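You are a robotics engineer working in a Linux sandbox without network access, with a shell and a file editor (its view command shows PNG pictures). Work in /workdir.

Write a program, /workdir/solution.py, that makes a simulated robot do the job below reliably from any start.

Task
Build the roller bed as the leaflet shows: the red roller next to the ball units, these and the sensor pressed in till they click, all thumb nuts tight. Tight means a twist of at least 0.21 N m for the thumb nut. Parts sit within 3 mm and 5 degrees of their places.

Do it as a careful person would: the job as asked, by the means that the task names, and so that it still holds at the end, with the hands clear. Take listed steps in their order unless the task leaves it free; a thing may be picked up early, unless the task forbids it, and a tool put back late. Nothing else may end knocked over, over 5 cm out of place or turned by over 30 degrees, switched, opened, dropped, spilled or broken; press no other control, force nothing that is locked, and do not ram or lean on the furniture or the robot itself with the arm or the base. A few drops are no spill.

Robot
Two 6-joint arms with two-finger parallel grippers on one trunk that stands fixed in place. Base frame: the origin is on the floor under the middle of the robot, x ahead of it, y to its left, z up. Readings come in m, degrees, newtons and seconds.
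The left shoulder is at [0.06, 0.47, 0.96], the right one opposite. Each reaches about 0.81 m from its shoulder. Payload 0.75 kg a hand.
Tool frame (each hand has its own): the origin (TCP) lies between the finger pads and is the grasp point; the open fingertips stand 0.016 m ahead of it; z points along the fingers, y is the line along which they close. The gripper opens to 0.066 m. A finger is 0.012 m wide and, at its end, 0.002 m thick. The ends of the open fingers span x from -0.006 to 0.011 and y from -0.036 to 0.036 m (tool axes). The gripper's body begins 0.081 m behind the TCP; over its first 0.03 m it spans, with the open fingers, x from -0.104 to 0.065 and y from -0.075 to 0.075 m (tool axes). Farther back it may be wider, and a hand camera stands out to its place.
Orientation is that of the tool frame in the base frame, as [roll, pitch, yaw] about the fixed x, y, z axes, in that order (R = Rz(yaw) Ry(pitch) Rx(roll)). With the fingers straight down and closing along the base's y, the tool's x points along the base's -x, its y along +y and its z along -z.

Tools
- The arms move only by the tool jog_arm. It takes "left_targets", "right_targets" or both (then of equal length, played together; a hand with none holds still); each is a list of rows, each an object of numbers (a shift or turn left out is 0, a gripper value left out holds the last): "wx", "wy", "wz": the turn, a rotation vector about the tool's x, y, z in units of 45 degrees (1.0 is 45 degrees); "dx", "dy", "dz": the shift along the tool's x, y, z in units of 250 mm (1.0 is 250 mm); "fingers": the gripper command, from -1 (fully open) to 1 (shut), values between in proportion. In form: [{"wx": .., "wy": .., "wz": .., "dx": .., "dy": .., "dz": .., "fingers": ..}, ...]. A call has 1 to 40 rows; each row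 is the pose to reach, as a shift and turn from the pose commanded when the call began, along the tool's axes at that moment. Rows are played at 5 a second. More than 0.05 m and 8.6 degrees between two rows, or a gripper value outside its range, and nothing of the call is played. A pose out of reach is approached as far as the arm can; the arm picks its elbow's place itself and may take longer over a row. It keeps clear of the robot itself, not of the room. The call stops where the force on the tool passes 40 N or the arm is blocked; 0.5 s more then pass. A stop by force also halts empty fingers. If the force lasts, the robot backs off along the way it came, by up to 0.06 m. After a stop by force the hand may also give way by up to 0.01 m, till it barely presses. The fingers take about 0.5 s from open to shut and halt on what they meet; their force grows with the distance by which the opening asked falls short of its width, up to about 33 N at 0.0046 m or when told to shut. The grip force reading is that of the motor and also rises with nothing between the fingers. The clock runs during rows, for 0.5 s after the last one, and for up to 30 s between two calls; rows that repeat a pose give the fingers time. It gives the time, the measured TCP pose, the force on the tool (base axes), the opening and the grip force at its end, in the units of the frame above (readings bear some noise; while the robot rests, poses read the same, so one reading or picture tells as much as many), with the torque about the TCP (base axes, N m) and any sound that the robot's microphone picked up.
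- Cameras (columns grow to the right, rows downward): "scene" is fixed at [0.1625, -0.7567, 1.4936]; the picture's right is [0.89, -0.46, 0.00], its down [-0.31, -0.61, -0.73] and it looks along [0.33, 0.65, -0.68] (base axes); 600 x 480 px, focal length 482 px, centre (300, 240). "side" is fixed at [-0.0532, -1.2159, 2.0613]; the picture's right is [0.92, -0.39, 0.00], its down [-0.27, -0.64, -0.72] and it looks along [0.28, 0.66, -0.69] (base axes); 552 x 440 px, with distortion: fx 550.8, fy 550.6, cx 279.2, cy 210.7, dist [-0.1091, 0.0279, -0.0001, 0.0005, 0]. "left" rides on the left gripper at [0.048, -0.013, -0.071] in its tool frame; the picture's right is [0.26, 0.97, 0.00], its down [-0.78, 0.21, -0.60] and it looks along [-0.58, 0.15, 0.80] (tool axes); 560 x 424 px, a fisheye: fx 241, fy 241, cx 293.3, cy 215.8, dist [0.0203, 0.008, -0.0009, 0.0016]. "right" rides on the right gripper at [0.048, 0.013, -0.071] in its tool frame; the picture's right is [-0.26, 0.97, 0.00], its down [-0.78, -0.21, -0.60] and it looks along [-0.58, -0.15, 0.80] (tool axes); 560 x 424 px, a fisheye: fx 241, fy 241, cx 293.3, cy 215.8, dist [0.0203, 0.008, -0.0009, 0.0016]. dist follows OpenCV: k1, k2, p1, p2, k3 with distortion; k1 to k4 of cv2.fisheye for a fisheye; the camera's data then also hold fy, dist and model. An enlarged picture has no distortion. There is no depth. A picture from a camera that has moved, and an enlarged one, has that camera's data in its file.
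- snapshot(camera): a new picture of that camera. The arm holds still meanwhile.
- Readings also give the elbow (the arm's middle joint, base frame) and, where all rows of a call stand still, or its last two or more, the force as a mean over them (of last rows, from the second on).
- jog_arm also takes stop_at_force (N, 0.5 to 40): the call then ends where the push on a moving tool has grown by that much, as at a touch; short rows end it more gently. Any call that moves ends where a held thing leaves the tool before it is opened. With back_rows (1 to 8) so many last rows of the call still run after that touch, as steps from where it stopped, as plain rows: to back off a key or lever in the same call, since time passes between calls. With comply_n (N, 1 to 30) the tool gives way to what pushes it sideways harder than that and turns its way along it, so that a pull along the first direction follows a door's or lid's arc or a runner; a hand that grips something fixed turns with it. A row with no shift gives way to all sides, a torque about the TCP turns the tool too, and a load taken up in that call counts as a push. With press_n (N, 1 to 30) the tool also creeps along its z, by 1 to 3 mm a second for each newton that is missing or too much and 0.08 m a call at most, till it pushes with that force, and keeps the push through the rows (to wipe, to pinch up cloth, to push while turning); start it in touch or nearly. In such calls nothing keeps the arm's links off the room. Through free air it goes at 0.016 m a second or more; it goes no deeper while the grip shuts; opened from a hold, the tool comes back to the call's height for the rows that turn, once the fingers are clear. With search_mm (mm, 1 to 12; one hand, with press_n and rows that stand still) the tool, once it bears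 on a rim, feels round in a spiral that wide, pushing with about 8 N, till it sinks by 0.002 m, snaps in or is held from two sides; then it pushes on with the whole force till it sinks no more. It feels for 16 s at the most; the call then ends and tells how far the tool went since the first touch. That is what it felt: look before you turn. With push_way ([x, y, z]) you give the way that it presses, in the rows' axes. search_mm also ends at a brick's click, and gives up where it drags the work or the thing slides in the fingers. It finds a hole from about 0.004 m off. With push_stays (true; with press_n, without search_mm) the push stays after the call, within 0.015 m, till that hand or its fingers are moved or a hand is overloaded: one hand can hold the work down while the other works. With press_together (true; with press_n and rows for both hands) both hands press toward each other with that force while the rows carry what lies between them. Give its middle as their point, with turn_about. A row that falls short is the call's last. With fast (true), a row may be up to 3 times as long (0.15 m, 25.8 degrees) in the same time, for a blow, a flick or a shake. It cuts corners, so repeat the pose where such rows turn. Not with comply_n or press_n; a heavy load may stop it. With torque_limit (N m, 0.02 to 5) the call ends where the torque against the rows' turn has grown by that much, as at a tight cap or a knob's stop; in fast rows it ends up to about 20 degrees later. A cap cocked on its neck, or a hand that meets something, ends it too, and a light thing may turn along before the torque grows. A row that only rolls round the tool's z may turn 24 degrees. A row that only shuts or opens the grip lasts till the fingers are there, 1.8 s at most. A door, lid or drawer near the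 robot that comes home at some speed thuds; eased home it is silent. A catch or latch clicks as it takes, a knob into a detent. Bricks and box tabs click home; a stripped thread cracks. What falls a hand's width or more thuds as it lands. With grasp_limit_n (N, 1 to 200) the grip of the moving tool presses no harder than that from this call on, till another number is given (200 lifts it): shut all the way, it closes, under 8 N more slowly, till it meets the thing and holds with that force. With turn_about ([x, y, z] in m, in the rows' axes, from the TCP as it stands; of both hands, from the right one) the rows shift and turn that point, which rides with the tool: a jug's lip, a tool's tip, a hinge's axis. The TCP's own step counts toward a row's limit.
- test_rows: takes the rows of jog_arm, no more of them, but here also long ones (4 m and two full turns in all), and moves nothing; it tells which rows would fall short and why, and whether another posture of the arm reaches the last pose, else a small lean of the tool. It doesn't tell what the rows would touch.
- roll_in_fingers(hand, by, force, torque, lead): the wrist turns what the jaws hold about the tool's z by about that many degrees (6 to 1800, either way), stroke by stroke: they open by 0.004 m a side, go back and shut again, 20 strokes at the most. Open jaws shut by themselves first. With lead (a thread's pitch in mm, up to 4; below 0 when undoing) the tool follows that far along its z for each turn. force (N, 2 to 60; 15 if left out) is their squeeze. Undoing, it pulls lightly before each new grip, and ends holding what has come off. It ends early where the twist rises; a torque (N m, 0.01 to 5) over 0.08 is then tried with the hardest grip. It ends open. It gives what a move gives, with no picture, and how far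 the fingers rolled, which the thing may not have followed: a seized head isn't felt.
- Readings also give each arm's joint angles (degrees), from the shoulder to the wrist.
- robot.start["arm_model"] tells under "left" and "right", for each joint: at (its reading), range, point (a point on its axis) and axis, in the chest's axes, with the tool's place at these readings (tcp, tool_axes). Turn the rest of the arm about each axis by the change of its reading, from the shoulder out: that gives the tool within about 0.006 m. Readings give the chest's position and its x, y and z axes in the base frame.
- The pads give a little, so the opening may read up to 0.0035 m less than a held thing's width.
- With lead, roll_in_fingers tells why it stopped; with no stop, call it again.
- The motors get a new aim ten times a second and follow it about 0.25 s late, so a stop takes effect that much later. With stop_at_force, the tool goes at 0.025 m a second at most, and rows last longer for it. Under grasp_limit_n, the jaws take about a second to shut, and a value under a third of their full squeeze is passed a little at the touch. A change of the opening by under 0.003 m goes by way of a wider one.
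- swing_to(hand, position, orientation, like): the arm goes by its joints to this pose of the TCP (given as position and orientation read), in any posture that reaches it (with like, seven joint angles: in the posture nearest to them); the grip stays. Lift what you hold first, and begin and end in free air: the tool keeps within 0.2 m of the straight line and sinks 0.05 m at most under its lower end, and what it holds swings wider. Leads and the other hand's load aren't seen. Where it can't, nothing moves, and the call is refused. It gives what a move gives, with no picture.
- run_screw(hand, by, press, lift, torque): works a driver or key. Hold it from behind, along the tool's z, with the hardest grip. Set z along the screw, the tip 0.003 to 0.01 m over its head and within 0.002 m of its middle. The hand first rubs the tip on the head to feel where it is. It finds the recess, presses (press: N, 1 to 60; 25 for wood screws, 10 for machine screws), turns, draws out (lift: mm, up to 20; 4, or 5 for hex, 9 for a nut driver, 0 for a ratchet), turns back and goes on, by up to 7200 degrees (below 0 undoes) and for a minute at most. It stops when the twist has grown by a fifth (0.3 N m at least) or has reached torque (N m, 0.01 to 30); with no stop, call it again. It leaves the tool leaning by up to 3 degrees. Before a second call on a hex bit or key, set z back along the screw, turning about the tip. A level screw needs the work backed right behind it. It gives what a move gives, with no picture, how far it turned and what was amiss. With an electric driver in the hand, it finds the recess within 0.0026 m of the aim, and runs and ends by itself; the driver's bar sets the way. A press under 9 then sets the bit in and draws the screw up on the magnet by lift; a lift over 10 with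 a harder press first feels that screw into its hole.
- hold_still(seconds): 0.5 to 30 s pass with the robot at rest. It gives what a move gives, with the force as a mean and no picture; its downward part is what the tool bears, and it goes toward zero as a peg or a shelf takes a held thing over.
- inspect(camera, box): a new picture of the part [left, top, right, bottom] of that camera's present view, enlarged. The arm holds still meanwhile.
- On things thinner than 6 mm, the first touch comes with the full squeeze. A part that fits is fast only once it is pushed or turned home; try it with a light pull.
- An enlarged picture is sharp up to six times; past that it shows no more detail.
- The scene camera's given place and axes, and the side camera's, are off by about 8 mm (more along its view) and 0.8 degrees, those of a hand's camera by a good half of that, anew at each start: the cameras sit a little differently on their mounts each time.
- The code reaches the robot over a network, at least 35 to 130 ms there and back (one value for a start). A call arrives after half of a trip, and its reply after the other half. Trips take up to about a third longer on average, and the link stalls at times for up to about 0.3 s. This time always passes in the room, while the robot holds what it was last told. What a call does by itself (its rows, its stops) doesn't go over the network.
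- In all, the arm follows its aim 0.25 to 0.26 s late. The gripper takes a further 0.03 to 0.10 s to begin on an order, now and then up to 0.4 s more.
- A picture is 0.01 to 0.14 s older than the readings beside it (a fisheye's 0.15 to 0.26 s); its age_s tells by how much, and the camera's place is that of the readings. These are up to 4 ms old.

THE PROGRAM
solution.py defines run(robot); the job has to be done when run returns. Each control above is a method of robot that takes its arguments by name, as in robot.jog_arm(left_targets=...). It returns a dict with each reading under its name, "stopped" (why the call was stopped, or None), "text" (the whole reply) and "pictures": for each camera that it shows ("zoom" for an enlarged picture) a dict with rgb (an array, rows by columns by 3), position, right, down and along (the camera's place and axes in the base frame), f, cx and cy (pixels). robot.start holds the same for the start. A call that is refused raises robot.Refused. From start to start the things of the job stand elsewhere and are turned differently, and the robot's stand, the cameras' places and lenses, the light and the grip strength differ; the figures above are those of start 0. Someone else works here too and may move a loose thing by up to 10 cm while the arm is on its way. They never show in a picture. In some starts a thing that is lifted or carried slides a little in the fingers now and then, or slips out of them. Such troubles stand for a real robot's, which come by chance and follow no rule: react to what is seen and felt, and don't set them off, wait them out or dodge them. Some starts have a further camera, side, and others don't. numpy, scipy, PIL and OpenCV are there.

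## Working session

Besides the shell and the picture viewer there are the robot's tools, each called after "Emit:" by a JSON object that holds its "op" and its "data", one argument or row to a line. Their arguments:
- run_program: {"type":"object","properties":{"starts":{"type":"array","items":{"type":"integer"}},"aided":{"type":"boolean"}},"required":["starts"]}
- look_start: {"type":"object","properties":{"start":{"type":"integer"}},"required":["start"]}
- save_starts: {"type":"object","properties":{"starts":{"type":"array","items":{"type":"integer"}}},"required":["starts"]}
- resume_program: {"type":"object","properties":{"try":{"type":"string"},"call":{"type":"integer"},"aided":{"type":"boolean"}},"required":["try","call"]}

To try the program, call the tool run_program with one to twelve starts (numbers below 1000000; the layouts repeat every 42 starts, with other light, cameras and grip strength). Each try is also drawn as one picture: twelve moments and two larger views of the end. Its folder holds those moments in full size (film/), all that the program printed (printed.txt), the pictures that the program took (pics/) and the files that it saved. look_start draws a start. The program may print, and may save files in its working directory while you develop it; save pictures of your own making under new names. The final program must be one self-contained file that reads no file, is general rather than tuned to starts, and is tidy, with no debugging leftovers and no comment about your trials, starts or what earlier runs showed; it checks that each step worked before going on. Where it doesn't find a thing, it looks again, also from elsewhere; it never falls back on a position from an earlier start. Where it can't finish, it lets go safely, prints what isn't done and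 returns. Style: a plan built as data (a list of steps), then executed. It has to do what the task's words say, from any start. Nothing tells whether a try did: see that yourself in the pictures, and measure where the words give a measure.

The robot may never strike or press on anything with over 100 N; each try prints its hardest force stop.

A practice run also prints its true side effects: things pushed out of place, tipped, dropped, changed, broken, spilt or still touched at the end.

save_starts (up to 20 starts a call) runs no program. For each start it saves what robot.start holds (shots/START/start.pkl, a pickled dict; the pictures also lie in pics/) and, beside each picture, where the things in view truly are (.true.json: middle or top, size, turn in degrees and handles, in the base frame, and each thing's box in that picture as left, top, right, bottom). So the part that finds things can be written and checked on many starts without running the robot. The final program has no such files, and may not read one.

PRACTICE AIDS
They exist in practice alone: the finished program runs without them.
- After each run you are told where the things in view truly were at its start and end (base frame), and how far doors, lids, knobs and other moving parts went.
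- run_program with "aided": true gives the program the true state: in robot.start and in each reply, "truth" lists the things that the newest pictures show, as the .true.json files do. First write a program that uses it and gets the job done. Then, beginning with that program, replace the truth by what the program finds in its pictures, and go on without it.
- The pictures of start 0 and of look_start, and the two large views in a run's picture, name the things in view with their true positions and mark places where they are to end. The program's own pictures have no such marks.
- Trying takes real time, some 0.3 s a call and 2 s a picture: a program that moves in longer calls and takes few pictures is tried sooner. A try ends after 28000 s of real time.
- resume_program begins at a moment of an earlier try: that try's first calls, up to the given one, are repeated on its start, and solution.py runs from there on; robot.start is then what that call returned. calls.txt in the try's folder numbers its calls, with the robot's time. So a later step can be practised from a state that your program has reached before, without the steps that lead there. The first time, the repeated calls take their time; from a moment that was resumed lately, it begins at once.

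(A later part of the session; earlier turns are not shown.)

```bash
cd /workdir; cat src/a_base.py src/b_vision.py src/c_arm.py
```

```text
"""Builds the roller bed: sensor, ball units, rollers, guide rails, thumb nuts."""
import collections
import contextlib
import copy
import functools
import itertools

import cv2
import numpy as np
from scipy.spatial.transform import Rotation

MM = 0.001
DEG = np.pi / 180
UP = np.array([0.0, 0.0, 1.0])
HANDS = ("left", "right")
BENCH = 0.74


# ---------------------------------------------------------------- geometry

def unit(v):
    return v / (np.linalg.norm(v, axis=-1, keepdims=True) + 1e-12)


def norm(v):
    return float(np.linalg.norm(v))


def level(v):
    return unit(np.array([v[0], v[1], 0.0]))


def heading(v):
    return float(np.arctan2(v[1], v[0]))


def wrap(angle, period=2 * np.pi):
    return (angle + period / 2) % period - period / 2


def rot_x(a):
    c, s = np.cos(a), np.sin(a)
    return np.array([[1.0, 0, 0], [0, c, -s], [0, s, c]])


def rot_y(a):
    c, s = np.cos(a), np.sin(a)
    return np.array([[c, 0, s], [0, 1.0, 0], [-s, 0, c]])


def rot_z(a):
    c, s = np.cos(a), np.sin(a)
    return np.array([[c, -s, 0], [s, c, 0], [0, 0, 1.0]])


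def rot(vector):
    return cv2.Rodrigues(np.asarray(vector, float))[0]


def rotvec(matrix):
    return Rotation.from_matrix(matrix[:3, :3]).as_rotvec()


def rot_between(a, b):
    axis = np.cross(a, b)
    return rot(unit(axis) * np.arctan2(norm(axis), a @ b))


def pose(position=(0, 0, 0), turn=None):
    T = np.eye(4)
    T[:3, 3] = position
    if turn is not None:
        T[:3, :3] = turn
    return T


def inv(T):
    return pose(-T[:3, :3].T @ T[:3, 3], T[:3, :3].T)


def apply(T, points):
    return np.asarray(points, float) @ T[:3, :3].T + T[:3, 3]


def shifted(T, by):
    return pose(T[:3, 3] + by, T[:3, :3])


def nudged(T, twist):
    """T shifted by twist[:3] and turned about its own origin by twist[3:]."""
    return pose(T[:3, 3] + twist[:3], rot(twist[3:]) @ T[:3, :3])


def twist_between(A, B):
    return np.r_[B[:3, 3] - A[:3, 3], rotvec(B[:3, :3] @ A[:3, :3].T)]


def turned_about(T, point, turn):
    return pose(point + turn @ (T[:3, 3] - point), turn @ T[:3, :3])


def axes_from(z, y):
    x = unit(np.cross(y, z))
    return np.column_stack([x, np.cross(unit(z), x), unit(z)])


# ---------------------------------------------------------------- pictures

GREY, GREEN, BLUE, RED, YELLOW = range(5)
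CHANNELS = np.array([[0.58, 0.58, 0.58], [-1.4, 2.8, -1.4], [1.2, 0.0, -1.2]])


class View:
    """A picture, its lens and the camera's pose (x right, y down, z along)."""

    def __init__(self, picture):
        self.rgb = np.ascontiguousarray(picture["rgb"], dtype=np.uint8)
        self.focal = np.array([picture["f"], picture.get("fy", picture["f"])], float)
        self.centre = np.array([picture["cx"], picture["cy"]], float) - 0.5
        self.model = picture.get("model")
        self.dist = picture.get("dist")
        axes = np.column_stack([picture[k] for k in ("right", "down", "along")])
        self.pose = pose(picture["position"], Rotation.from_matrix(axes).as_matrix())
        self.usable = np.ones(self.rgb.shape[:2], np.uint8)
        if self.model == "fisheye":
            self.usable[:] = 0
            cv2.circle(self.usable, tuple(int(c) for c in self.centre), int(1.12 * self.focal[0]), 1, -1)
        self._images, self._reduced = {}, {}

    @property
    def position(self):
        return self.pose[:3, 3]

    def at_scale(self, point, scale):
        """The same view with fewer, quieter pixels: about so many for each mm at that point."""
        own = self.focal[0] * MM / max((point - self.position) @ self.pose[:3, 2], 0.03)
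        if self.model == "fisheye":
            own = self.focal[0] * MM / norm(point - self.position)
        times = round(2 * own / scale) / 2
        if times <= 1:
            return self
        if times not in self._reduced:
            small = self._reduced[times] = copy.copy(self)
            size = tuple(int(n / times) for n in self.usable.shape[::-1])
            small.rgb = cv2.resize(self.rgb, size, interpolation=cv2.INTER_AREA)
            small.usable = cv2.resize(self.usable, size, interpolation=cv2.INTER_NEAREST)
            ratio = np.divide(size, self.usable.shape[::-1])
            small.focal, small.centre = self.focal * ratio, (self.centre + 0.5) * ratio - 0.5
            small._images, small._reduced = {}, {}
        return self._reduced[times]

    def paint(self, image, points, value):
        """Fills in the outline of a convex body."""
        outline = np.round(8 * np.clip(self.project(points), -3000, 3000)).astype(np.int32)
        cv2.fillConvexPoly(image, cv2.convexHull(outline), value, shift=3)

    def blank(self, points):
        """Rules out what lies behind a convex body."""
        self.paint(self.usable, points, 0)
        self._reduced = {}

    def _bent(self, r):
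        if self.model == "fisheye":
            a = np.arctan(r)
            return a * np.polyval([*self.dist[::-1], 1.0], a * a)
        if self.model:
            r2 = np.minimum(r * r, 1.0)
            return r * (1 + self.dist[0] * r2 + self.dist[1] * r2 * r2)
        return r

    def project(self, points):
        local = (np.asarray(points) - self.position) @ self.pose[:3, :3]
        flat = local[..., :2] / np.maximum(local[..., 2:], 1e-3)
        if self.model:
            r = np.linalg.norm(flat, axis=-1, keepdims=True) + 1e-9
            flat = flat * self._bent(r) / r
        return flat * self.focal + self.centre

    def rays(self, pixels):
        flat = (np.asarray(pixels, float) - self.centre) / self.focal
        seen = np.linalg.norm(flat, axis=-1, keepdims=True) + 1e-9
        table = np.tan(np.linspace(0, 1.45, 600))
        flat = flat * np.interp(seen, self._bent(table), table) / seen
        return unit(np.concatenate([flat, np.ones_like(seen)], -1)) @ self.pose[:3, :3].T

    def on_plane(self, pixels, height):
        rays = self.rays(pixels)
        return self.position + rays * (height - self.position[2]) / np.minimum(rays[..., 2:], -1e-3)

    def shows(self, pixels, border=3):
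        h, w = self.usable.shape
        u, v = np.round(pixels[..., 0]).astype(int), np.round(pixels[..., 1]).astype(int)
        inside = (u >= border) & (v >= border) & (u < w - border) & (v < h - border)
        return inside & (self.usable[np.clip(v, 0, h - 1), np.clip(u, 0, w - 1)] > 0)

    @property
    def tints(self):
        """For each pixel, which of the colours that tell the things apart it has."""
        if "tints" not in self._images:
            light = np.log(cv2.GaussianBlur(self.rgb, (0, 0), 0.8).astype(np.float32) + 8)
            r, b = light[..., 0] - light[..., 1], light[..., 2] - light[..., 1]
            self._images["tints"] = np.select([b > 0.22, b < -0.8, r > 0.5, (r + b < -0.2) & (np.abs(b + 0.2) < 0.22)],
                                              [BLUE, YELLOW, RED, GREEN], GREY).astype(np.uint8)
        return self._images["tints"]

    def smooth(self, sigma):
        """The picture blurred, on a scale that makes shade and light count alike and brings out faint tints."""
        if sigma not in self._images:
            mixed = cv2.transform(20 * np.sqrt(self.rgb.astype(np.float32) + 15), CHANNELS)
            self._images[sigma] = cv2.GaussianBlur(mixed, (0, 0), sigma)
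        return self._images[sigma]

    def steps_across(self, pixels, normals, offsets, sigma=0.8):
        """Strength of the colour step at these offsets along each normal, averaged along the edge."""
        image = self.smooth(sigma)
        along = normals[:, ::-1] * [1.5 * sigma, -1.5 * sigma]
        line = pixels[:, None] + normals[:, None] * np.r_[offsets[0] - 1, offsets, offsets[-1] + 1][:, None]
        colour = sum(sample(image, line + k * along[:, None]) for k in (-1, 0, 1)) / 3
        return np.linalg.norm(colour[:, 2:] - colour[:, :-2], axis=-1)


def sample(image, pixels, how=cv2.INTER_LINEAR):
    pixels = pixels.astype(np.float32)
    return cv2.remap(image, pixels[..., 0], pixels[..., 1], how, borderMode=cv2.BORDER_REPLICATE)


def box_points(xs, ys, zs, spacing=14):
    """Points on the faces of a box given in mm."""
    axes = [np.linspace(a, b, 2 + int(abs(b - a) / spacing)) for a, b in (xs, ys, zs)]
    points = np.stack(np.meshgrid(*axes), -1).reshape(-1, 3)
    return points[((points == points.min(0)) | (points == points.max(0))).any(1)] * MM


class Shape:
    """Edges of a part, and the boxes and upright cylinders that can hide edges."""

    def __init__(self, spacing):
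        self.spacing = spacing * MM
        self.points, self.tangents = np.zeros((0, 3)), np.zeros((0, 3))
        self.boxes, self.cylinders, self.barrels, self.balls = [], [], [], []

    def _add(self, points, tangents):
        self.points = np.vstack([self.points, points])
        self.tangents = np.vstack([self.tangents, unit(tangents)])

    def _fractions(self, length, least=1):
        n = max(least, int(round(length / self.spacing)))
        return (np.arange(n)[:, None] + 0.5) / n

    def lines(self, *corners):
        corners = np.array(corners, float) * MM
        for a, b in zip(corners, corners[1:]):
            points = a + (b - a) * self._fractions(norm(b - a))
            self._add(points, np.tile(b - a, (len(points), 1)))

    def circle(self, r, z, x=0, y=0):
        a = 2 * np.pi * self._fractions(2 * np.pi * r * MM, 16)[:, 0]
        self._add(np.c_[x + r * np.cos(a), y + r * np.sin(a), z + 0 * a] * MM, np.c_[-np.sin(a), np.cos(a), 0 * a])

    def box(self, xs, ys, zs):
        self.boxes.append(np.sort(np.array([xs, ys, zs], float), axis=1).T * MM)

    def rectangle(self, xs, ys, z):
        self.lines(*[(xs[i], ys[j], z) for i, j in ((0, 0), (1, 0), (1, 1), (0, 1), (0, 0))])

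    def rounded(self, half_x, half_y, r, z):
        corners = [(np.sign(np.cos(middle)) * (half_x - r) + r * np.cos(a),
                    np.sign(np.sin(middle)) * (half_y - r) + r * np.sin(a), z)
                   for middle in np.arange(45, 360, 90) * DEG for a in middle + np.linspace(-45, 45, 4) * DEG]
        self.lines(*corners, corners[0])

    def cylinder(self, r, z0, z1, x=0, y=0, outline=True):
        self.cylinders.append(np.array([x, y, r, z0, z1]) * MM)
        if outline:
            self.barrels.append(self.cylinders[-1])

    def edges(self, eye):
        """Points and tangents of the fixed edges and of the outlines seen from eye."""
        points, tangents = [self.points], [self.tangents]
        for x, y, r, z0, z1 in self.barrels:
            away = np.hypot(eye[0] - x, eye[1] - y)
            if away > 1.5 * r:
                z = z0 + (z1 - z0) * self._fractions(z1 - z0, 4)[:, 0]
                for side in (-1, 1):
                    a = heading(eye[:2] - (x, y)) + side * np.arccos(r / away)
                    points.append(np.c_[0 * z + x + r * np.cos(a), 0 * z + y + r * np.sin(a), z])
                    tangents.append(np.tile(UP, (len(z), 1)))
        for z, r in self.balls:
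            sight = eye - z * UP
            a = np.linspace(0, 2 * np.pi, 24, endpoint=False)
            ring = np.c_[np.cos(a), np.sin(a), 0 * a] @ rot_between(UP, unit(sight)).T
            k = r / norm(sight)
            points.append(z * UP + r * (k * unit(sight) + np.sqrt(1 - k * k) * ring))
            tangents.append(np.cross(unit(sight), ring))
        return np.vstack(points), np.vstack(tangents)

    def hides(self, points, eye, grow=-0.3 * MM):
        """Which of the points have a solid between them and the eye."""
        way = eye - points
        way[np.abs(way) < 1e-9] = 1e-9
        hidden = np.zeros(len(points), bool)
        for low, high in self.boxes:
            a, b = (low - grow - points) / way, (high + grow - points) / way
            hidden |= np.maximum(np.minimum(a, b).max(1), 0) < np.minimum(np.maximum(a, b).min(1), 1)
        for x, y, r, z0, z1 in self.cylinders:
            flat = points[:, :2] - (x, y)
            square = (way[:, :2] ** 2).sum(1)
            mid = -(flat * way[:, :2]).sum(1) / square
            half = np.sqrt(np.maximum(mid ** 2 - ((flat ** 2).sum(1) - (r + grow) ** 2) / square, 0))
            a, b = (z0 - grow - points[:, 2]) / way[:, 2], (z1 + grow - points[:, 2]) / way[:, 2]
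            enter = np.maximum(np.maximum(np.minimum(a, b), mid - half), 0)
            hidden |= enter < np.minimum(np.minimum(np.maximum(a, b), mid + half), 1)
        return hidden

    def solids(self):
        """For each solid, points spread over its surface."""
        points = [box_points(*(np.transpose(box) / MM)) for box in self.boxes]
        for x, y, r, z0, z1 in self.cylinders:
            points.append(np.array([(x + r * np.cos(a), y + r * np.sin(a), z) for a in np.arange(16) * np.pi / 8
                                    for z in np.linspace(z0, z1, 2 + int((z1 - z0) / 0.015))]))
        return points

    def distance(self, points):
        """Distance of the points from the solids, negative inside."""
        best = np.full(len(points), np.inf)
        gaps = [np.maximum(low - points, points - high) for low, high in self.boxes]
        gaps += [np.c_[np.hypot(points[:, 0] - x, points[:, 1] - y) - r,
                       np.maximum(z0 - points[:, 2], points[:, 2] - z1)] for x, y, r, z0, z1 in self.cylinders]
        for gap in gaps:
            best = np.minimum(best, np.linalg.norm(np.maximum(gap, 0), axis=1) + np.minimum(gap.max(1), 0))
        return best


def visible_edges(view, shape, T, others=()):
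    """The edge points of a shape at pose T that the view shows: own, pixel and pixel normal."""
    eye = apply(inv(T), view.position)
    own, tangents = shape.edges(eye)
    points = apply(T, own)
    pixels = view.project(points)
    keep = np.flatnonzero(view.shows(pixels))
    keep = keep[~shape.hides(own[keep], eye)]
    for other, place in others:
        back = inv(place)
        keep = keep[~other.hides(apply(back, points[keep]), apply(back, view.position), 0.0)]
    sight = unit(points[keep] - view.position)
    tangents = tangents[keep] @ T[:3, :3].T
    along = unit(view.project(points[keep] + 1e-4 * tangents) - pixels[keep])
    across = np.abs((sight * tangents).sum(1)) < 0.97
    return own[keep][across], pixels[keep][across], (along[:, ::-1] * [1, -1])[across]


def edge_score(views, shape, T, others=(), reach=1):
    """How well the pictures bear out the shape's edges (0 to 1), and how many points were tried."""
    marks = []
    for view in views:
        _, pixels, normals = visible_edges(view, shape, T, others)
        if len(pixels):
            across = view.steps_across(pixels, normals, np.arange(-reach - 1, reach + 2))
            peaks = across[:, 1:-1] * (across[:, 1:-1] >= np.maximum(across[:, 2:], across[:, :-2]))
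            along = view.steps_across(pixels, normals[:, ::-1] * [1, -1], np.zeros(1))[:, 0]
            marks.append(np.clip((peaks.max(1) - 1.5 * along - 3) / 9, 0, 1))
    marks = np.concatenate(marks) if marks else np.zeros(0)
    return (float(marks.mean()) if len(marks) else 0.0), len(marks)


class Fit:
< truncated lines 367-432 >
...end((marks.max(), shifted(T, shifts[marks.argmax()])))
    return [T for _, T in sorted(found, key=lambda item: -item[0])]


def grid(half_x, half_y, step):
    return np.array([(x, y, 0) for x in np.arange(-half_x, half_x + 1e-9, step)
                     for y in np.arange(-half_y, half_y + 1e-9, step)])


# ---------------------------------------------------------------- arms

UPPER_ARM = np.array([0.05955, 0.0, 0.3])
FOREARM = 0.3
WRIST_TO_TCP = 0.1997
JOINT_LOW = np.array([-100, -100, 18, -170, 10, -173]) * DEG
JOINT_HIGH = np.array([170, 68.5, 170, 170, 123, 173]) * DEG
PLAY = np.array([0.14, 0.3, 0.42, 0.18, 0.25, 0.18]) * DEG   # how far friction keeps a joint behind its command
LOADED_PLAY = np.array([0.0, 0.07, 0.0, 0.0, 0.0, 0.0]) * DEG
SAG = np.array([0.0, 0.15, 0.14, 0.0, 0.0, 0.0]) * DEG       # droop for each N m of the arm's own weight
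STIFFNESS = np.array([78.0, 255, 227, 50, 120, 10.4])        # N m per radian
FULL_OPENING = 0.066
ROW_TIME = 0.2
LAST_RESORT = 30                                             # added to the cost of a pose that leaves little leeway
DOWN = rot_y(np.pi)
PAD = np.array([3.8, 0.0, 12.5]) * MM                        # where the fingertips pinch, in the tool frame


class Trouble(Exception):
    """A step did not work out."""


class Arm:
    """One arm. Its joint angles q are true ones: the readings plus the offsets found by calibration."""

    def __init__(self, robot, hand):
        self.robot, self.hand = robot, hand
        start = robot.start
        self.side = 1 if hand == "left" else -1
        self.signs = np.array([-self.side, 1, 1, -self.side, 1, -self.side])
        self.shoulder = np.round(np.add(start["chest position"], start["arm_model"][hand]["point"][1]), 3)
        self.offsets = np.zeros(6)
        self.drift = np.zeros(3)
        self.load, self.tip = 0.0, PAD
        self.heard_click = False
        self.take(start)
        self.lens = View(start["pictures"][hand])
        self.mount = self.given_mount = inv(self.forward(self.read)) @ self.lens.pose
        self.command, self.anchored = self.forward(self.read), False

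    def chain(self, q):
        """The tool's pose, and a point on and the direction of each joint's axis."""
        waist = rot_z(q[0])
        fore = waist @ rot_y(q[1] + q[2])
        wrist = fore @ rot_z(q[3]) @ rot_y(q[4])
        elbow = self.shoulder + waist @ rot_y(q[1]) @ UPPER_ARM
        centre = elbow + fore[:, 2] * FOREARM
        tool = pose(centre + wrist[:, 2] * WRIST_TO_TCP, wrist @ rot_z(q[5]))
        points = np.array([self.shoulder, self.shoulder, elbow, centre, centre, centre])
        return tool, points, np.array([UP, waist[:, 1], waist[:, 1], fore[:, 2], wrist[:, 1], wrist[:, 2]])

    def forward(self, q):
        return self.chain(q)[0]

    def jacobian(self, q, point=None):
        tool, points, axes = self.chain(q)
        return np.vstack([np.cross(axes, (tool[:3, 3] if point is None else point) - points).T, axes.T])

    def weight_torques(self, q):
        tool, points, axes = self.chain(q)
        torques = np.zeros(6)
        for mass, centre, n in ((0.8, 0.3 * points[1] + 0.7 * points[2], 2),
                                (0.75, 0.4 * points[2] + 0.6 * points[3], 3),
                                (0.75, apply(tool, (-0.012, 0, -0.11)), 6)):
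            lever = centre - points[:n]
            torques[:n] += 9.81 * mass * (lever[:, 0] * axes[:n, 1] - lever[:, 1] * axes[:n, 0])
        return torques

    def solve_all(self, poses):
        """The joint angles for each of many tool poses; not-a-number where one is out of reach."""
        x, y, z = (poses[:, :3, 3] - poses[:, :3, 2] * WRIST_TO_TCP - self.shoulder).T
        upper, crook = norm(UPPER_ARM), np.arctan2(UPPER_ARM[0], UPPER_ARM[2])
        cosine = np.clip((x * x + y * y + z * z - upper ** 2 - FOREARM ** 2) / (2 * upper * FOREARM), -1, 1)
        waist, bend = np.arctan2(y, x), np.arccos(cosine)
        lean = np.arctan2(np.hypot(x, y), z) - np.arctan2(FOREARM * np.sin(bend), upper + FOREARM * cosine)
        c, s, cf, sf = np.cos(waist), np.sin(waist), np.cos(lean + bend), np.sin(lean + bend)
        M = np.array([[c * cf, s * cf, -sf], [-s, c, 0 * c], [c * sf, s * sf, cf]]).transpose(2, 0, 1) @ poses[:, :3, :3]
        q = np.column_stack([waist, lean - crook, bend + crook, np.arctan2(M[:, 1, 2], M[:, 0, 2]),
                             np.arccos(np.clip(M[:, 2, 2], -1, 1)), np.arctan2(M[:, 2, 1], -M[:, 2, 0])])
        q[np.any((q - self.offsets < JOINT_LOW) | (q - self.offsets > JOINT_HIGH), axis=1)] = np.nan
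        return q

    def solve(self, T):
        q = self.solve_all(T[None])[0]
        return None if np.isnan(q[0]) else q

    def strain(self, poses):
        """How awkward each pose is for the arm; infinite where too little leeway is left."""
        q = self.solve_all(poses) / DEG
        with np.errstate(invalid="ignore"):
            excess = np.column_stack([(q[:, 1] - 57) / 9, (50 - q[:, 2]) / 20, (q[:, 2] - 140) / 20,
                                      (np.abs(q[:, 3]) - 100) / 55, (45 - q[:, 4]) / 25, (q[:, 4] - 100) / 16,
                                      (np.abs(q[:, 5]) - 125) / 40])
            cost = (np.maximum(excess, 0) ** 2).sum(1) + np.abs(q[:, 3]) / 250 + np.abs(q[:, 5]) / 400
            return np.where(excess.max(1) < 1.15, cost + LAST_RESORT * (excess.max(1) > 1), np.inf)

    def take(self, reply):
        """Notes a reply's readings; the pose read sharpens the rounded joint angles."""
        def reading(name):
            return reply[f"{self.hand}_{name}"]
        rough = np.delete(reading("joint angles"), 2) * self.signs * DEG
        seen = pose(reading("position"), Rotation.from_euler("xyz", reading("orientation"), degrees=True).as_matrix())
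        weights = np.repeat([6.0, 1.0], 3)
        A = np.vstack([self.jacobian(rough) * weights[:, None], np.eye(6)])
        gap = twist_between(self.forward(rough), seen) * weights
        self.read = rough + np.linalg.lstsq(A, np.r_[gap, np.zeros(6)], rcond=None)[0]
        self.opening = reading("opening")
        self.force = np.array(reply.get(f"{self.hand}_mean force", reading("wrist_force")), float)
        self.torque = np.array(reading("torque"), float)
        self.reply = reply
        self.heard_click |= "snap" in reply["text"]

    @property
    def q(self):
        return self.read + self.offsets

    @property
    def tool(self):
        return self.forward(self.q)

    def aim(self, q, push=None):
        """The command under which the joints rest at q free of friction, pushing with a wrench at the TCP."""
        wrench = np.r_[0, 0, self.load, 0, 0, 0] + (0 if push is None else push)
        return q - self.offsets - SAG * self.weight_torques(q) + self.jacobian(q).T @ wrench / STIFFNESS

    def joints_for(self, T):
        q = self.solve(T)
        if q is None:
            dbg("unreachable", T[:3, 3], T[:3, 2], self.q / DEG)
            raise Trouble(f"a pose is out of the {self.hand} arm's reach")
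        return q

    def along(self, path, opening=None, push=None, rest=1):
        """Commands that lead the joints along a path, ahead of their friction, and leave them relaxed."""
        commands, last, lead = [], self.q, np.zeros(6)
        for q in path:
            lead = np.clip(lead + (q - last) / (0.06 * DEG), -1, 1)
            commands.append((self.aim(q, push) + lead * (PLAY + LOADED_PLAY * abs(self.weight_torques(q))), opening))
            last = q
        return commands + [commands[-1]] * rest + [(self.aim(last, push), opening)] * (rest > 0)

    def line(self, T, steps, begin=None):
        """Joint angles along the straight way to a pose."""
        begin = self.tool if begin is None else begin
        way = twist_between(begin, T)
        return [self.joints_for(nudged(begin, way * k / steps)) for k in range(1, steps + 1)]

    def steps_to(self, T, speed):
        way = twist_between(self.tool, T)
        return int(max(norm(way[:3]) / (speed * ROW_TIME), norm(way[3:]) / (7 * DEG))) + 1

    def miss(self, T):
        """How far the tip, the point of the hand or its load that matters, is from where this pose puts it."""
        return apply(T, self.tip) - apply(self.tool, self.tip)

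    def anchor(self):
        """Makes the commanded pose known again after a stop. The hand has to be in free air."""
        if not self.anchored:
            self.swing(self.aim(self.q))

    def swing(self, joints):
        T = self.forward(joints)
        self.take(self.robot.swing_to(
            hand=self.hand, position=T[:3, 3].tolist(), like=np.insert(joints * self.signs / DEG, 2, 0).tolist(),
            orientation=Rotation.from_matrix(T[:3, :3]).as_euler("xyz", degrees=True).tolist()))
        self.anchored, self.drift = not self.reply["stopped"], np.zeros(3)
        self.command = T if self.anchored else self.forward(self.read)

    def look(self, at=None, radius=0.05):
        """A picture of the hand camera; with at, an enlarged one of that radius round that point."""
        camera = self.tool @ self.mount
        if at is None:
            picture = self.robot.snapshot(camera=self.hand)["pictures"][self.hand]
        else:
            self.lens.pose = camera
            half = np.clip(self.lens.focal[0] * np.arctan2(radius, norm(at - camera[:3, 3])), 45, 150)
            size = np.array(self.lens.usable.shape[::-1])
            middle = np.clip(self.lens.project(at), half, size - half)
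            box = [int(v) for v in np.r_[middle - half, middle + half]]
            picture = self.robot.inspect(camera=self.hand, box=box)["pictures"]["zoom"]
        view = View(picture)
        view.pose, view.read = camera, self.read
        for piece in finger_pieces(self.opening, 1.0):
            view.blank(apply(self.tool, piece))
        return view


def play(commands, **options):
    """Plays lists of (joint command, opening), one for each arm, as rows. Returns why it was stopped."""
    arms = list(commands)
    most = (25.5 if options.get("fast") else 8.55) * DEG
    rows, last = [], [arm.command for arm in arms]
    for stage in zip(*commands.values()):
        goals = [shifted(arm.forward(joints), arm.drift) for arm, (joints, _) in zip(arms, stage)]
        ways = [twist_between(a, b) for a, b in zip(last, goals)]
        n = int(max(max(norm(way[:3]) / 0.048, norm(way[3:]) / (0.96 * most)) for way in ways)) + 1
        rows += [[(nudged(a, way * k / n), opening) for a, way, (_, opening) in zip(last, ways, stage)]
                 for k in range(1, n + 1)]
        last = goals
    while rows:
        moves = np.array([[twist_between(np.eye(4), inv(arm.command) @ goal) for arm, (goal, _) in zip(arms, row)]
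                          for row in rows[:40]])
        jumps = np.linalg.norm(np.diff(moves[:, :, 3:], axis=0), axis=2).max(1, initial=0) > most
        count = 1 + int(np.argmax(np.r_[jumps, True]))
        targets = {f"{arm.hand}_targets": [as_row(moves[k, i], rows[k][i][1]) for k in range(count)]
                   for i, arm in enumerate(arms)}
        reply = arms[0].robot.jog_arm(**targets, **options)
        for arm, (goal, _) in zip(arms, rows[count - 1]):
            arm.take(reply)
            arm.command = goal
            if reply["stopped"]:
                arm.command, arm.drift, arm.anchored = arm.forward(arm.read), np.zeros(3), False
        if reply["stopped"]:
            return reply["stopped"]
        rows = rows[count:]
    return None


def as_row(move, opening):
    row = dict(zip(("dx", "dy", "dz", "wx", "wy", "wz"), np.r_[move[:3] / 0.25, move[3:] / (45 * DEG)].tolist()))
    if opening is not None:
        row["fingers"] = float(np.clip(1 - 2 * opening / FULL_OPENING, -1, 1))
    return row


def move(commands, **options):
    stopped = play(commands, **options)
    if stopped:
        raise Trouble(stopped)


def glide(goals, speed=0.05, opening=None, push=None, rest=2):
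    """Moves each tool straight to its goal."""
    steps = max(arm.steps_to(T, speed) for arm, T in goals.items())
    move({arm: arm.along(arm.line(T, steps), opening, push, rest) for arm, T in goals.items()})


def set_fingers(arms, opening, rows=3, **options):
    move({arm: [(arm.aim(arm.q), opening)] * rows for arm in arms}, **options)


def settle(goals, across=0.6 * MM, upward=1.5 * MM, tries=6):
    """Corrects arms in free air till each tip is read that near its goal."""
    for _ in range(tries):
        commands = {}
        for arm, T in goals.items():
            miss = arm.miss(T)
            if norm(miss[:2]) > across or abs(miss[2]) > upward:
                arm.drift = np.clip(arm.drift + 0.3 * miss, -4 * MM, 4 * MM)
                commands[arm] = arm.along([arm.joints_for(T)], rest=2)
        if not commands:
            break
        move(commands)


def hull_points(corners, n=6):
    """Points on all lines between the corners of a convex body, in metres."""
    corners = np.array(corners, float) * MM
    i, j = np.triu_indices(len(corners), 1)
    return (corners[i] + (corners[j] - corners[i]) * np.linspace(0, 1, n)[:, None, None]).reshape(-1, 3)


# A finger's sections from the tip back, in mm of the tool frame: z, x from and to, y beyond half the opening.
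FINGER = [(16, -1.1, 8.7, 0.1, 1.9), (-5, -8.7, 13, 2.2, 10.8), (-25, -16, 17, 4.2, 19.7),
          (-42, -22.3, 21, 6, 24), (-50, -26, 28, 6.5, 25), (-60, -26, 28, 6.5, 25), (-81, -22, 18, 7, 26)]


def finger_pieces(opening, grow=0.0):
    return [hull_points([(x, side * (opening / MM / 2 + y), z + grow) for z, x0, x1, y0, y1 in pair
                         for x in (x0 - grow, x1 + grow) for y in (y0 - grow, y1 + grow)], 4)
            for side in (-1, 1) for pair in zip(FINGER, FINGER[1:])]


def finger_outline(opening):
    shape = Shape(2)
    for side in (-1, 1):
        inner = [(x0, side * (opening / MM / 2 + y0), z) for z, x0, _, y0, _ in FINGER[:4]]
        outer = [(x1, side * (opening / MM / 2 + y1), z) for z, _, x1, _, y1 in FINGER[:3]]
        shape.lines((outer[0][0], *inner[0][1:]), *inner)
        shape.lines(*outer)
    return shape


@functools.lru_cache(maxsize=None)
def hand_points(opening_mm):
    """Points on the hand in the tool frame, and the berth that each is given."""
    table = np.array(FINGER[::-1])
    fingers = []
    for z in np.r_[16:-14:-3, -14:-82:-8]:
        x0, x1, y0, y1 = (np.interp(z, table[:, 0], table[:, k]) for k in range(1, 5))
        fingers += [(x, side * (opening_mm / 2 + y), z) for x in np.linspace(x0, x1, 3 if z > 5 else 5)
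                    for y in (y0, y1) for side in (-1, 1)]
    body = np.vstack([box_points((-30, 25), (-75, 75), (-110, -81), 20), box_points((40, 65), (-27, 27), (-92, -66)),
                      box_points((-115, 20), (-22, 22), (-150, -100), 25),
                      box_points((-35, 35), (-35, 35), (-235, -150), 40)])
    fingers = np.array(fingers) * MM
    return np.vstack([fingers, body]), np.r_[0.03 * (0.016 - fingers[:, 2]), np.full(len(body), 3 * MM)]
```

```bash
cd /workdir; sed -n 258,334p src/b_vision.py; cat src/d_shapes.py src/e_calib.py
```

```text
class Fit:
    """A pose found from edges; information is the inverse covariance of its twist."""

    def __init__(self, T, information, score, count):
        self.pose, self.information, self.score, self.count = T, information, score, count


def fit_edges(views, shape, guess, spread, reaches=(8, 5, 3, 2), others=(), start=None):
    """Draws the shape's edges onto colour steps. spread: the guess's six sigmas or its covariance."""
    spread = np.asarray(spread, float)
    prior = np.diag(spread ** -2) if spread.ndim == 1 else np.linalg.inv(spread)
    T, information = guess if start is None else start, np.zeros((6, 6))
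    for reach in reaches:
        rows, places, strengths = [], [], []
        offsets = np.arange(-reach - 1, reach + 2)
        for view in views:
            own, pixels, normals = visible_edges(view, shape, T, others)
            if not len(own):
                continue
            g = view.steps_across(pixels, normals, offsets)
            before, here, after = g[:, :-2], g[:, 1:-1], g[:, 2:]
            peak = (here >= before) & (here > after)
            places.append(offsets[1:-1] + peak * 0.5 * (after - before) / np.maximum(2 * here - before - after, 1e-3))
            strengths.append(peak * np.clip(here - 3, 0, None) / (here + 12))
            points = apply(T, own)
            slope = np.stack([((view.project(points + 1e-5 * e) - pixels) * normals).sum(1) / 1e-5
                              for e in np.eye(3)], 1)
            rows.append(np.c_[slope, np.cross(points - T[:3, 3], slope)])
        if not rows:
            break
        J, places, strengths = np.vstack(rows), np.vstack(places), np.vstack(strengths)
        step, drift = np.zeros(6), twist_between(guess, T)
        noise = 0.5 * (1 + len(J) / 60)
        for sigma in np.maximum(np.array([0.7, 0.55, 0.4, 0.3, 0.25]) * reach, 0.7):
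            weight = strengths * np.exp(-0.5 * ((places - (J @ step)[:, None]) / sigma) ** 2)
            total = weight.sum(1)
            aim = (weight * places).sum(1) / (total + 1e-9)
            trust = total / (total + 0.25) / noise
            information = (J.T * trust) @ J
            step = np.linalg.solve(information + prior, (J.T * trust) @ aim - prior @ drift)
        T = nudged(T, step)
    return Fit(T, information, *edge_score(views, shape, T, others))


def search_edges(view, shape, poses, shifts, blur=2.5):
    """For each pose, the shift at which most of its edges meet edges of like direction; best first."""
    image = view.smooth(0.8)
    gx, gy = cv2.Sobel(image, cv2.CV_32F, 1, 0) / 4, cv2.Sobel(image, cv2.CV_32F, 0, 1) / 4
    xx, xy, yy = (gx * gx).sum(2), (gx * gy).sum(2), (gy * gy).sum(2)
    strength = np.log(np.sqrt(xx + yy) + 4)
    strength = np.clip((strength - cv2.GaussianBlur(strength, (0, 0), 2) - 0.08) / 0.25, 0, 1) * view.usable
    angle = 0.5 * np.arctan2(2 * xy, xx - yy)
    maps = np.array([cv2.GaussianBlur(strength * np.square(np.square(np.square(np.cos(angle - a)))), (0, 0), blur)
                     for a in np.float32(np.arange(8) * np.pi / 8)])
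    maps = np.pad((maps - 0.5 * np.roll(maps, 4, 0))[:, 1:-1, 1:-1], ((0, 0), (1, 1), (1, 1)))
    found = []
    for T in poses:
        eye = apply(inv(T), view.position)
        own, tangents = shape.edges(eye)
        keep = np.flatnonzero(~shape.hides(own, eye))
        keep = keep[::1 + len(keep) // 300]
        points = apply(T, own[keep])
        along = view.project(points + 1e-4 * tangents[keep] @ T[:3, :3].T) - view.project(points)
        kind = np.round(np.arctan2(-along[:, 0], along[:, 1]) / np.pi * 8).astype(int) % 8
        pixels = np.clip(np.round(view.project(points + shifts[:, None])), 0, np.array(maps.shape[:0:-1]) - 1)
        marks = maps[kind, pixels[..., 1].astype(int), pixels[..., 0].astype(int)].mean(1)
        found.append((marks.max(), shifted(T, shifts[marks.argmax()])))
    return [T for _, T in sorted(found, key=lambda item: -item[0])]


def grid(half_x, half_y, step):
    return np.array([(x, y, 0) for x in np.arange(-half_x, half_x + 1e-9, step)
                     for y in np.arange(-half_y, half_y + 1e-9, step)])


# ---------------------------------------------------------------- the parts (mm; the frame's x points at its block)

SLOTS = [84, 32, -20, -72, -124]
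STUD_X, STUD_Y, STUD_TOP = 150, 72, 72
WALL_TOP, BLOCK_TOP, HOLE_X, HOLE_Y = 45, 34, 140, 36
STEM, AXLE_HEIGHT, RAIL_HEIGHT = 10, 38, 14
NUT_SEAT, THREAD, LOBES = WALL_TOP + RAIL_HEIGHT, 6, 8


def frame_shape():
    shape = Shape(5)
    shape.box((-180, 180), (-95, 95), (0, 6))
    shape.rectangle((-180, 180), (-95, 95), 6)
    shape.box((112, 168), (-61, 61), (6, BLOCK_TOP))
    for x in (112, 168):
        for z in (6, BLOCK_TOP):
            shape.lines((x, -61, z), (x, 61, z))
    ends = [-170] + [x + side * 4.5 for x in SLOTS[::-1] for side in (-1, 1)] + [170]
    for side in (-1, 1):
        ys = (side * 61, side * 83)
        shape.box((-170, 170), ys, (6, BLOCK_TOP))
        shape.rectangle((-170, 170), ys, 6)
        for x in (-170, 170):
            for y in ys:
                shape.lines((x, y, 6), (x, y, BLOCK_TOP))
        for a, b in zip(ends[::2], ends[1::2]):
            shape.box((a, b), ys, (BLOCK_TOP - 1, WALL_TOP - 1.8))
            shape.box((a + 1.7, b - 1.7), ys, (BLOCK_TOP, WALL_TOP))
            shape.rectangle((a + 1.7, b - 1.7), ys, WALL_TOP)
            for x in (a, b):
                shape.lines((x, ys[0], BLOCK_TOP), (x, ys[0], WALL_TOP - 1.8), (x, ys[1], WALL_TOP - 1.8),
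                            (x, ys[1], BLOCK_TOP))
        for x in SLOTS:
            shape.rectangle((x - 4.5, x + 4.5), ys, BLOCK_TOP)
        for x in (-STUD_X, STUD_X):
            shape.cylinder(2.7, WALL_TOP, STUD_TOP, x, side * STUD_Y)
            shape.circle(2.2, STUD_TOP, x, side * STUD_Y)
    shape.spacing = 1.5 * MM
    for y, r in ((-HOLE_Y, 9.2), (0, 6.1), (HOLE_Y, 9.2)):
        shape.circle(r, BLOCK_TOP, HOLE_X, y)
    return shape


def nut_shape():
    shape = Shape(1.2)
    a = np.linspace(0, 2 * np.pi, 65)
    r = 13.13 + 0.87 * np.cos(LOBES * a)
    for z in (4.25, 17):
        shape.lines(*np.c_[r * np.cos(a), r * np.sin(a), z + 0 * a])
    shape.cylinder(13.1, 4.25, 17, outline=False)
    shape.cylinder(8.6, 0, 4.25)
    for r, z in ((3.3, 17), (3.3, 0), (8.6, 0.4), (8.6, 4.2)):
        shape.circle(r, z)
    return shape


def sensor_shape():
    shape = Shape(1.2)
    shape.cylinder(9, 10, 25.3)
    shape.cylinder(6, 0, 10)
    for r, z in ((5, 0), (6, 9.95), (9, 10), (9, 25.3), (8.1, 26.1), (4.95, 26.4)):
        shape.circle(r, z)
    return shape


def ball_unit_shape():
    shape = Shape(1.2)
    shape.cylinder(12, 10, 19.85)
    shape.cylinder(9, 1, 10)
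    for r, z0, z1 in ((8, 0, 1), (7.85, 19.85, 22.6), (5, 22.6, 28.6)):
        shape.cylinder(r, z0, z1, outline=False)
    for r, z in ((8, 0), (9, 9.95), (12, 10), (12, 19.85), (7.85, 22.6)):
        shape.circle(r, z)
    shape.balls.append((22.3 * MM, 7.7 * MM))
    return shape


def roller_shape():
    shape = Shape(2.5)
    shape.cylinder(16, -59.2, 59.2)
    for side in (-1, 1):
        shape.cylinder(3.8, *sorted((side * 59.2, side * 75.3)))
        for r, z in ((16, 59.2), (14.4, 60.2), (3.8, 60.6), (3, 76)):
            shape.circle(r, side * z)
    return shape


def rail_shape():
    shape = Shape(3)
    shape.box((-162, 162), (-10, 10), (0, 14))
    shape.box((-165, 165), (-7, 7), (0, 14))
    for z in (0.2, 13.8):
        shape.rounded(165, 10, 4, z)
    for x in (-STUD_X, STUD_X):
        shape.circle(3.5, 14, x)
    return shape


def board_shape():
    shape = Shape(5)
    shape.box((-101, 101), (-70, 70), (0, 16))
    shape.box((-105, 105), (-66, 66), (0, 16))
    for z in (0, 16):
        shape.rounded(105, 70, 8, z)
    for x, r in ((-60, 10), (0, 7), (60, 10)):
        shape.circle(r, 16, x, 35)
    return shape


def rest_shape():
    shape = Shape(5)
    shape.box((-122.5, 122.5), (-65, 65), (0, 5))
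    shape.rounded(122.5, 65, 8, 5)
    for side in (-1, 1):
        for x in np.arange(-125, 126, 50):
            shape.box(np.clip((x - 12, x + 12), -117, 117), (side * 38, side * 50), (5, 11))
    return shape


def leaflet_shape():
    """The origin is the middle of its front foot; x points to its back."""
    shape = Shape(8)
    shape.lines((0, -210, 1), (0, 210, 1), (125, 210, 265), (125, -210, 265), (0, -210, 1))
    for k in range(12):
        shape.box((125 * (k + 1) / 12, 193), (-210, 210), (265 * k / 12, 265 * (k + 1) / 12))
    return shape


def backdrop_shape():
    """The wall behind the bench with its bins, from the middle of the frame and with a margin."""
    shape = Shape(8)
    shape.box((380, 420), (-900, 900), (0, 700))
    shape.box((260, 420), (-900, 900), (180, 700))
    return shape


def deck_shape():
    """The deck that the arms stand on, from the robot's origin and with a margin."""
    shape = Shape(8)
    shape.box((60, 183), (-620, 620), (700, 838))
    return shape


class Kind:
    """A sort of thing: its shape, how many there are, the colour and width of its first solid, and its weight."""

    def __init__(self, name, shape, count=1, colour=GREY, width=0.0, weight=0.0):
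        self.name, self.shape, self.count, self.colour = name, shape, count, colour
        self.width, self.weight = width * MM, weight
        self.solids = shape.solids()
        self.skin = np.vstack(self.solids)
        self.low, self.high = self.skin.min(0), self.skin.max(0)
        self.middle = (self.low + self.high) / 2
        self.radius = float(np.linalg.norm(self.skin - self.middle, axis=1).max())


FRAME = Kind("frame", frame_shape())
BOARD = Kind("board", board_shape())
REST = Kind("roller rest", rest_shape())
LEAFLET = Kind("leaflet", leaflet_shape())
BACKDROP = Kind("backdrop", backdrop_shape())
DECK = Kind("deck", deck_shape())
SENSOR = Kind("sensor", sensor_shape(), 1, YELLOW, 18, 0.2)
BALL_UNIT = Kind("ball unit", ball_unit_shape(), 2, GREY, 24, 0.5)
NUT = Kind("thumb nut", nut_shape(), 4, BLUE, 27, 0.2)
RED_ROLLER = Kind("red roller", roller_shape(), 1, RED, 31.5, 1.5)
STEEL_ROLLER = Kind("steel roller", RED_ROLLER.shape, 4, GREY, 31.5, 1.5)
RAIL = Kind("guide rail", rail_shape(), 2, GREY, 20, 1.0)
PEGS, ROLLERS = (SENSOR, BALL_UNIT), (RED_ROLLER, STEEL_ROLLER)
SMALL = (NUT, *PEGS)


class Thing:
    def __init__(self, kind, T):
        self.kind, self.pose, self.built_in, self.tries = kind, T, False, 0

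    @property
    def middle(self):
        return apply(self.pose, self.kind.middle)

    @property
    def axis(self):
        return self.pose[:3, 2 if self.kind in SMALL + ROLLERS else 0]

    def distance(self, points, within=0.03):
        """The points' distances from the thing, as far as they are under the given one."""
        own, distances = apply(inv(self.pose), points), np.full(len(points), within)
        near = np.all((own > self.kind.low - within) & (own < self.kind.high + within), axis=1)
        if near.any():
            distances[near] = np.minimum(self.kind.shape.distance(own[near]), within)
        return distances


# ---------------------------------------------------------------- calibration

class Calibration:
    """The frame's place and both arms' joint offsets and camera mounts, from hand pictures of the frame."""

    ARM_SPREAD = np.r_[np.array([0.7, 0.7, 0.7, 2.5, 2.5, 2.5]) * DEG, [3.5 * MM] * 3, [0.45 * DEG] * 3]

    def __init__(self, arms):
        self.arms = list(arms)
        self.origin = self.frame = np.eye(4)
        self.values = np.zeros(4 + 12 * len(self.arms))
        self.spread = np.r_[0.2, 0.2, 2 * MM, 0.3, np.tile(self.ARM_SPREAD, len(self.arms))]
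        self.covariance = np.diag(self.spread ** 2)
        self.sightings = []

    def begin(self, T):
        self.origin = self.frame = pose((*T[:2, 3], BENCH), rot_z(heading(T[:, 0])))

    def slopes(self, arm, read, of_frame):
        """The camera's pose, that of the frame or tool, and how the values move it as the camera sees it."""
        q = read + arm.offsets
        tool = arm.forward(q)
        camera, target = tool @ arm.mount, self.frame if of_frame else tool
        J, first = np.zeros((6, len(self.values))), 4 + 12 * self.arms.index(arm)
        if of_frame:
            J[[0, 1, 2, 5], [0, 1, 2, 3]] = 1
            J[:, first:first + 6] = -arm.jacobian(q, target[:3, 3])
        J[:3, first + 6:first + 9] = J[3:, first + 9:first + 12] = -tool[:3, :3]
        J[:3, first + 9:first + 12] = -np.cross(tool[:3, :3].T, target[:3, 3] - camera[:3, 3]).T
        return camera, target, J

    def add(self, arm, view, fit, of_frame=True):
        floor = np.repeat([0.25 * MM, 0.08 * DEG] if of_frame else [0.3 * MM, 0.5 * DEG], 3)
        weight = np.linalg.inv(np.linalg.inv(fit.information + np.eye(6)) + np.diag(floor ** 2))
        self.sightings.append((arm, view.read, of_frame, view.pose, fit.pose, weight))
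        self.solve(3 if len(self.sightings) > 20 else 6)

    def review(self, pictures):
        """Fits the frame anew in the pictures that were taken while little was known."""
        for arm, view in pictures:
            self.sightings = [sighting for sighting in self.sightings if sighting[1] is not view.read]
            self.sight_frame(arm, view)

    def solve(self, laps):
        for lap in range(laps):
            H, b = np.diag(self.spread ** -2), -self.values / self.spread ** 2
            self.misfits = []
            for arm, read, of_frame, assumed, seen, weight in self.sightings:
                camera, target, J = self.slopes(arm, read, of_frame)
                back = assumed @ inv(camera)
                J = np.kron(np.eye(2), back[:3, :3]) @ J
                gap = twist_between(back @ target, seen)
                self.misfits.append(gap @ weight @ gap)
                trust = weight / (1 + self.misfits[-1] / (15 if lap else 1000))
                H, b = H + J.T @ trust @ J, b + J.T @ trust @ gap
            self.covariance = np.linalg.inv(H)
            self.values = self.values + self.covariance @ b
            self.frame = nudged(self.origin, np.r_[self.values[:3], 0, 0, self.values[3]])
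            for arm, own in zip(self.arms, self.values[4:].reshape(-1, 12)):
                arm.offsets, arm.mount = own[:6], nudged(arm.given_mount, own[6:])

    def sight_frame(self, arm, view, others=()):
        """Fits the frame in a hand picture and learns from it. Tells whether it was seen well."""
        view.pose, _, J = self.slopes(arm, view.read, True)
        spread = 4 * J @ self.covariance @ J.T + np.diag(np.repeat([1.0 * MM, 0.3 * DEG], 3) ** 2)
        doubt = np.sqrt(spread[0, 0] + spread[1, 1])
        if doubt < 4 * MM:
            fit = fit_edges([view], FRAME.shape, self.frame, spread, (5, 3, 2, 2), others)
        else:
            turned = [self.frame @ pose(turn=rot_z(a * DEG)) for a in np.linspace(-1, 1, 7) * min(8, 200 * doubt)]
            half = min(0.05, 1.2 * doubt)
            fits = [fit_edges([view], FRAME.shape, self.frame, spread, (10, 7, 5, 4, 3, 2, 2), others, start)
                    for start in search_edges(view, FRAME.shape, turned, grid(half, half, 0.004))[:2] + [self.frame]]
            fit = max(fits, key=lambda fit: fit.score)
        good = fit.score > 0.5 and fit.count > 120
        if good:
            self.add(arm, view, fit)
            view.pose = self.slopes(arm, view.read, True)[0]
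        dbg("sight", arm.hand, "doubt %.1f score %.2f n %d" % (doubt / MM, fit.score, fit.count), np.round(self.misfits[-1:]))
        return good

    def sight_fingers(self, arm, view):
        view.pose = arm.tool @ arm.mount
        fit = fit_edges([view], finger_outline(arm.opening), arm.tool, [4 * MM] * 3 + [0.5 * DEG] * 3,
                        (24, 16, 10, 6, 3, 2))
        dbg("fingers", arm.hand, fit.score, twist_between(arm.tool, fit.pose) * 1000)
        if fit.score > 0.85:
            self.add(arm, view, fit, of_frame=False)
```

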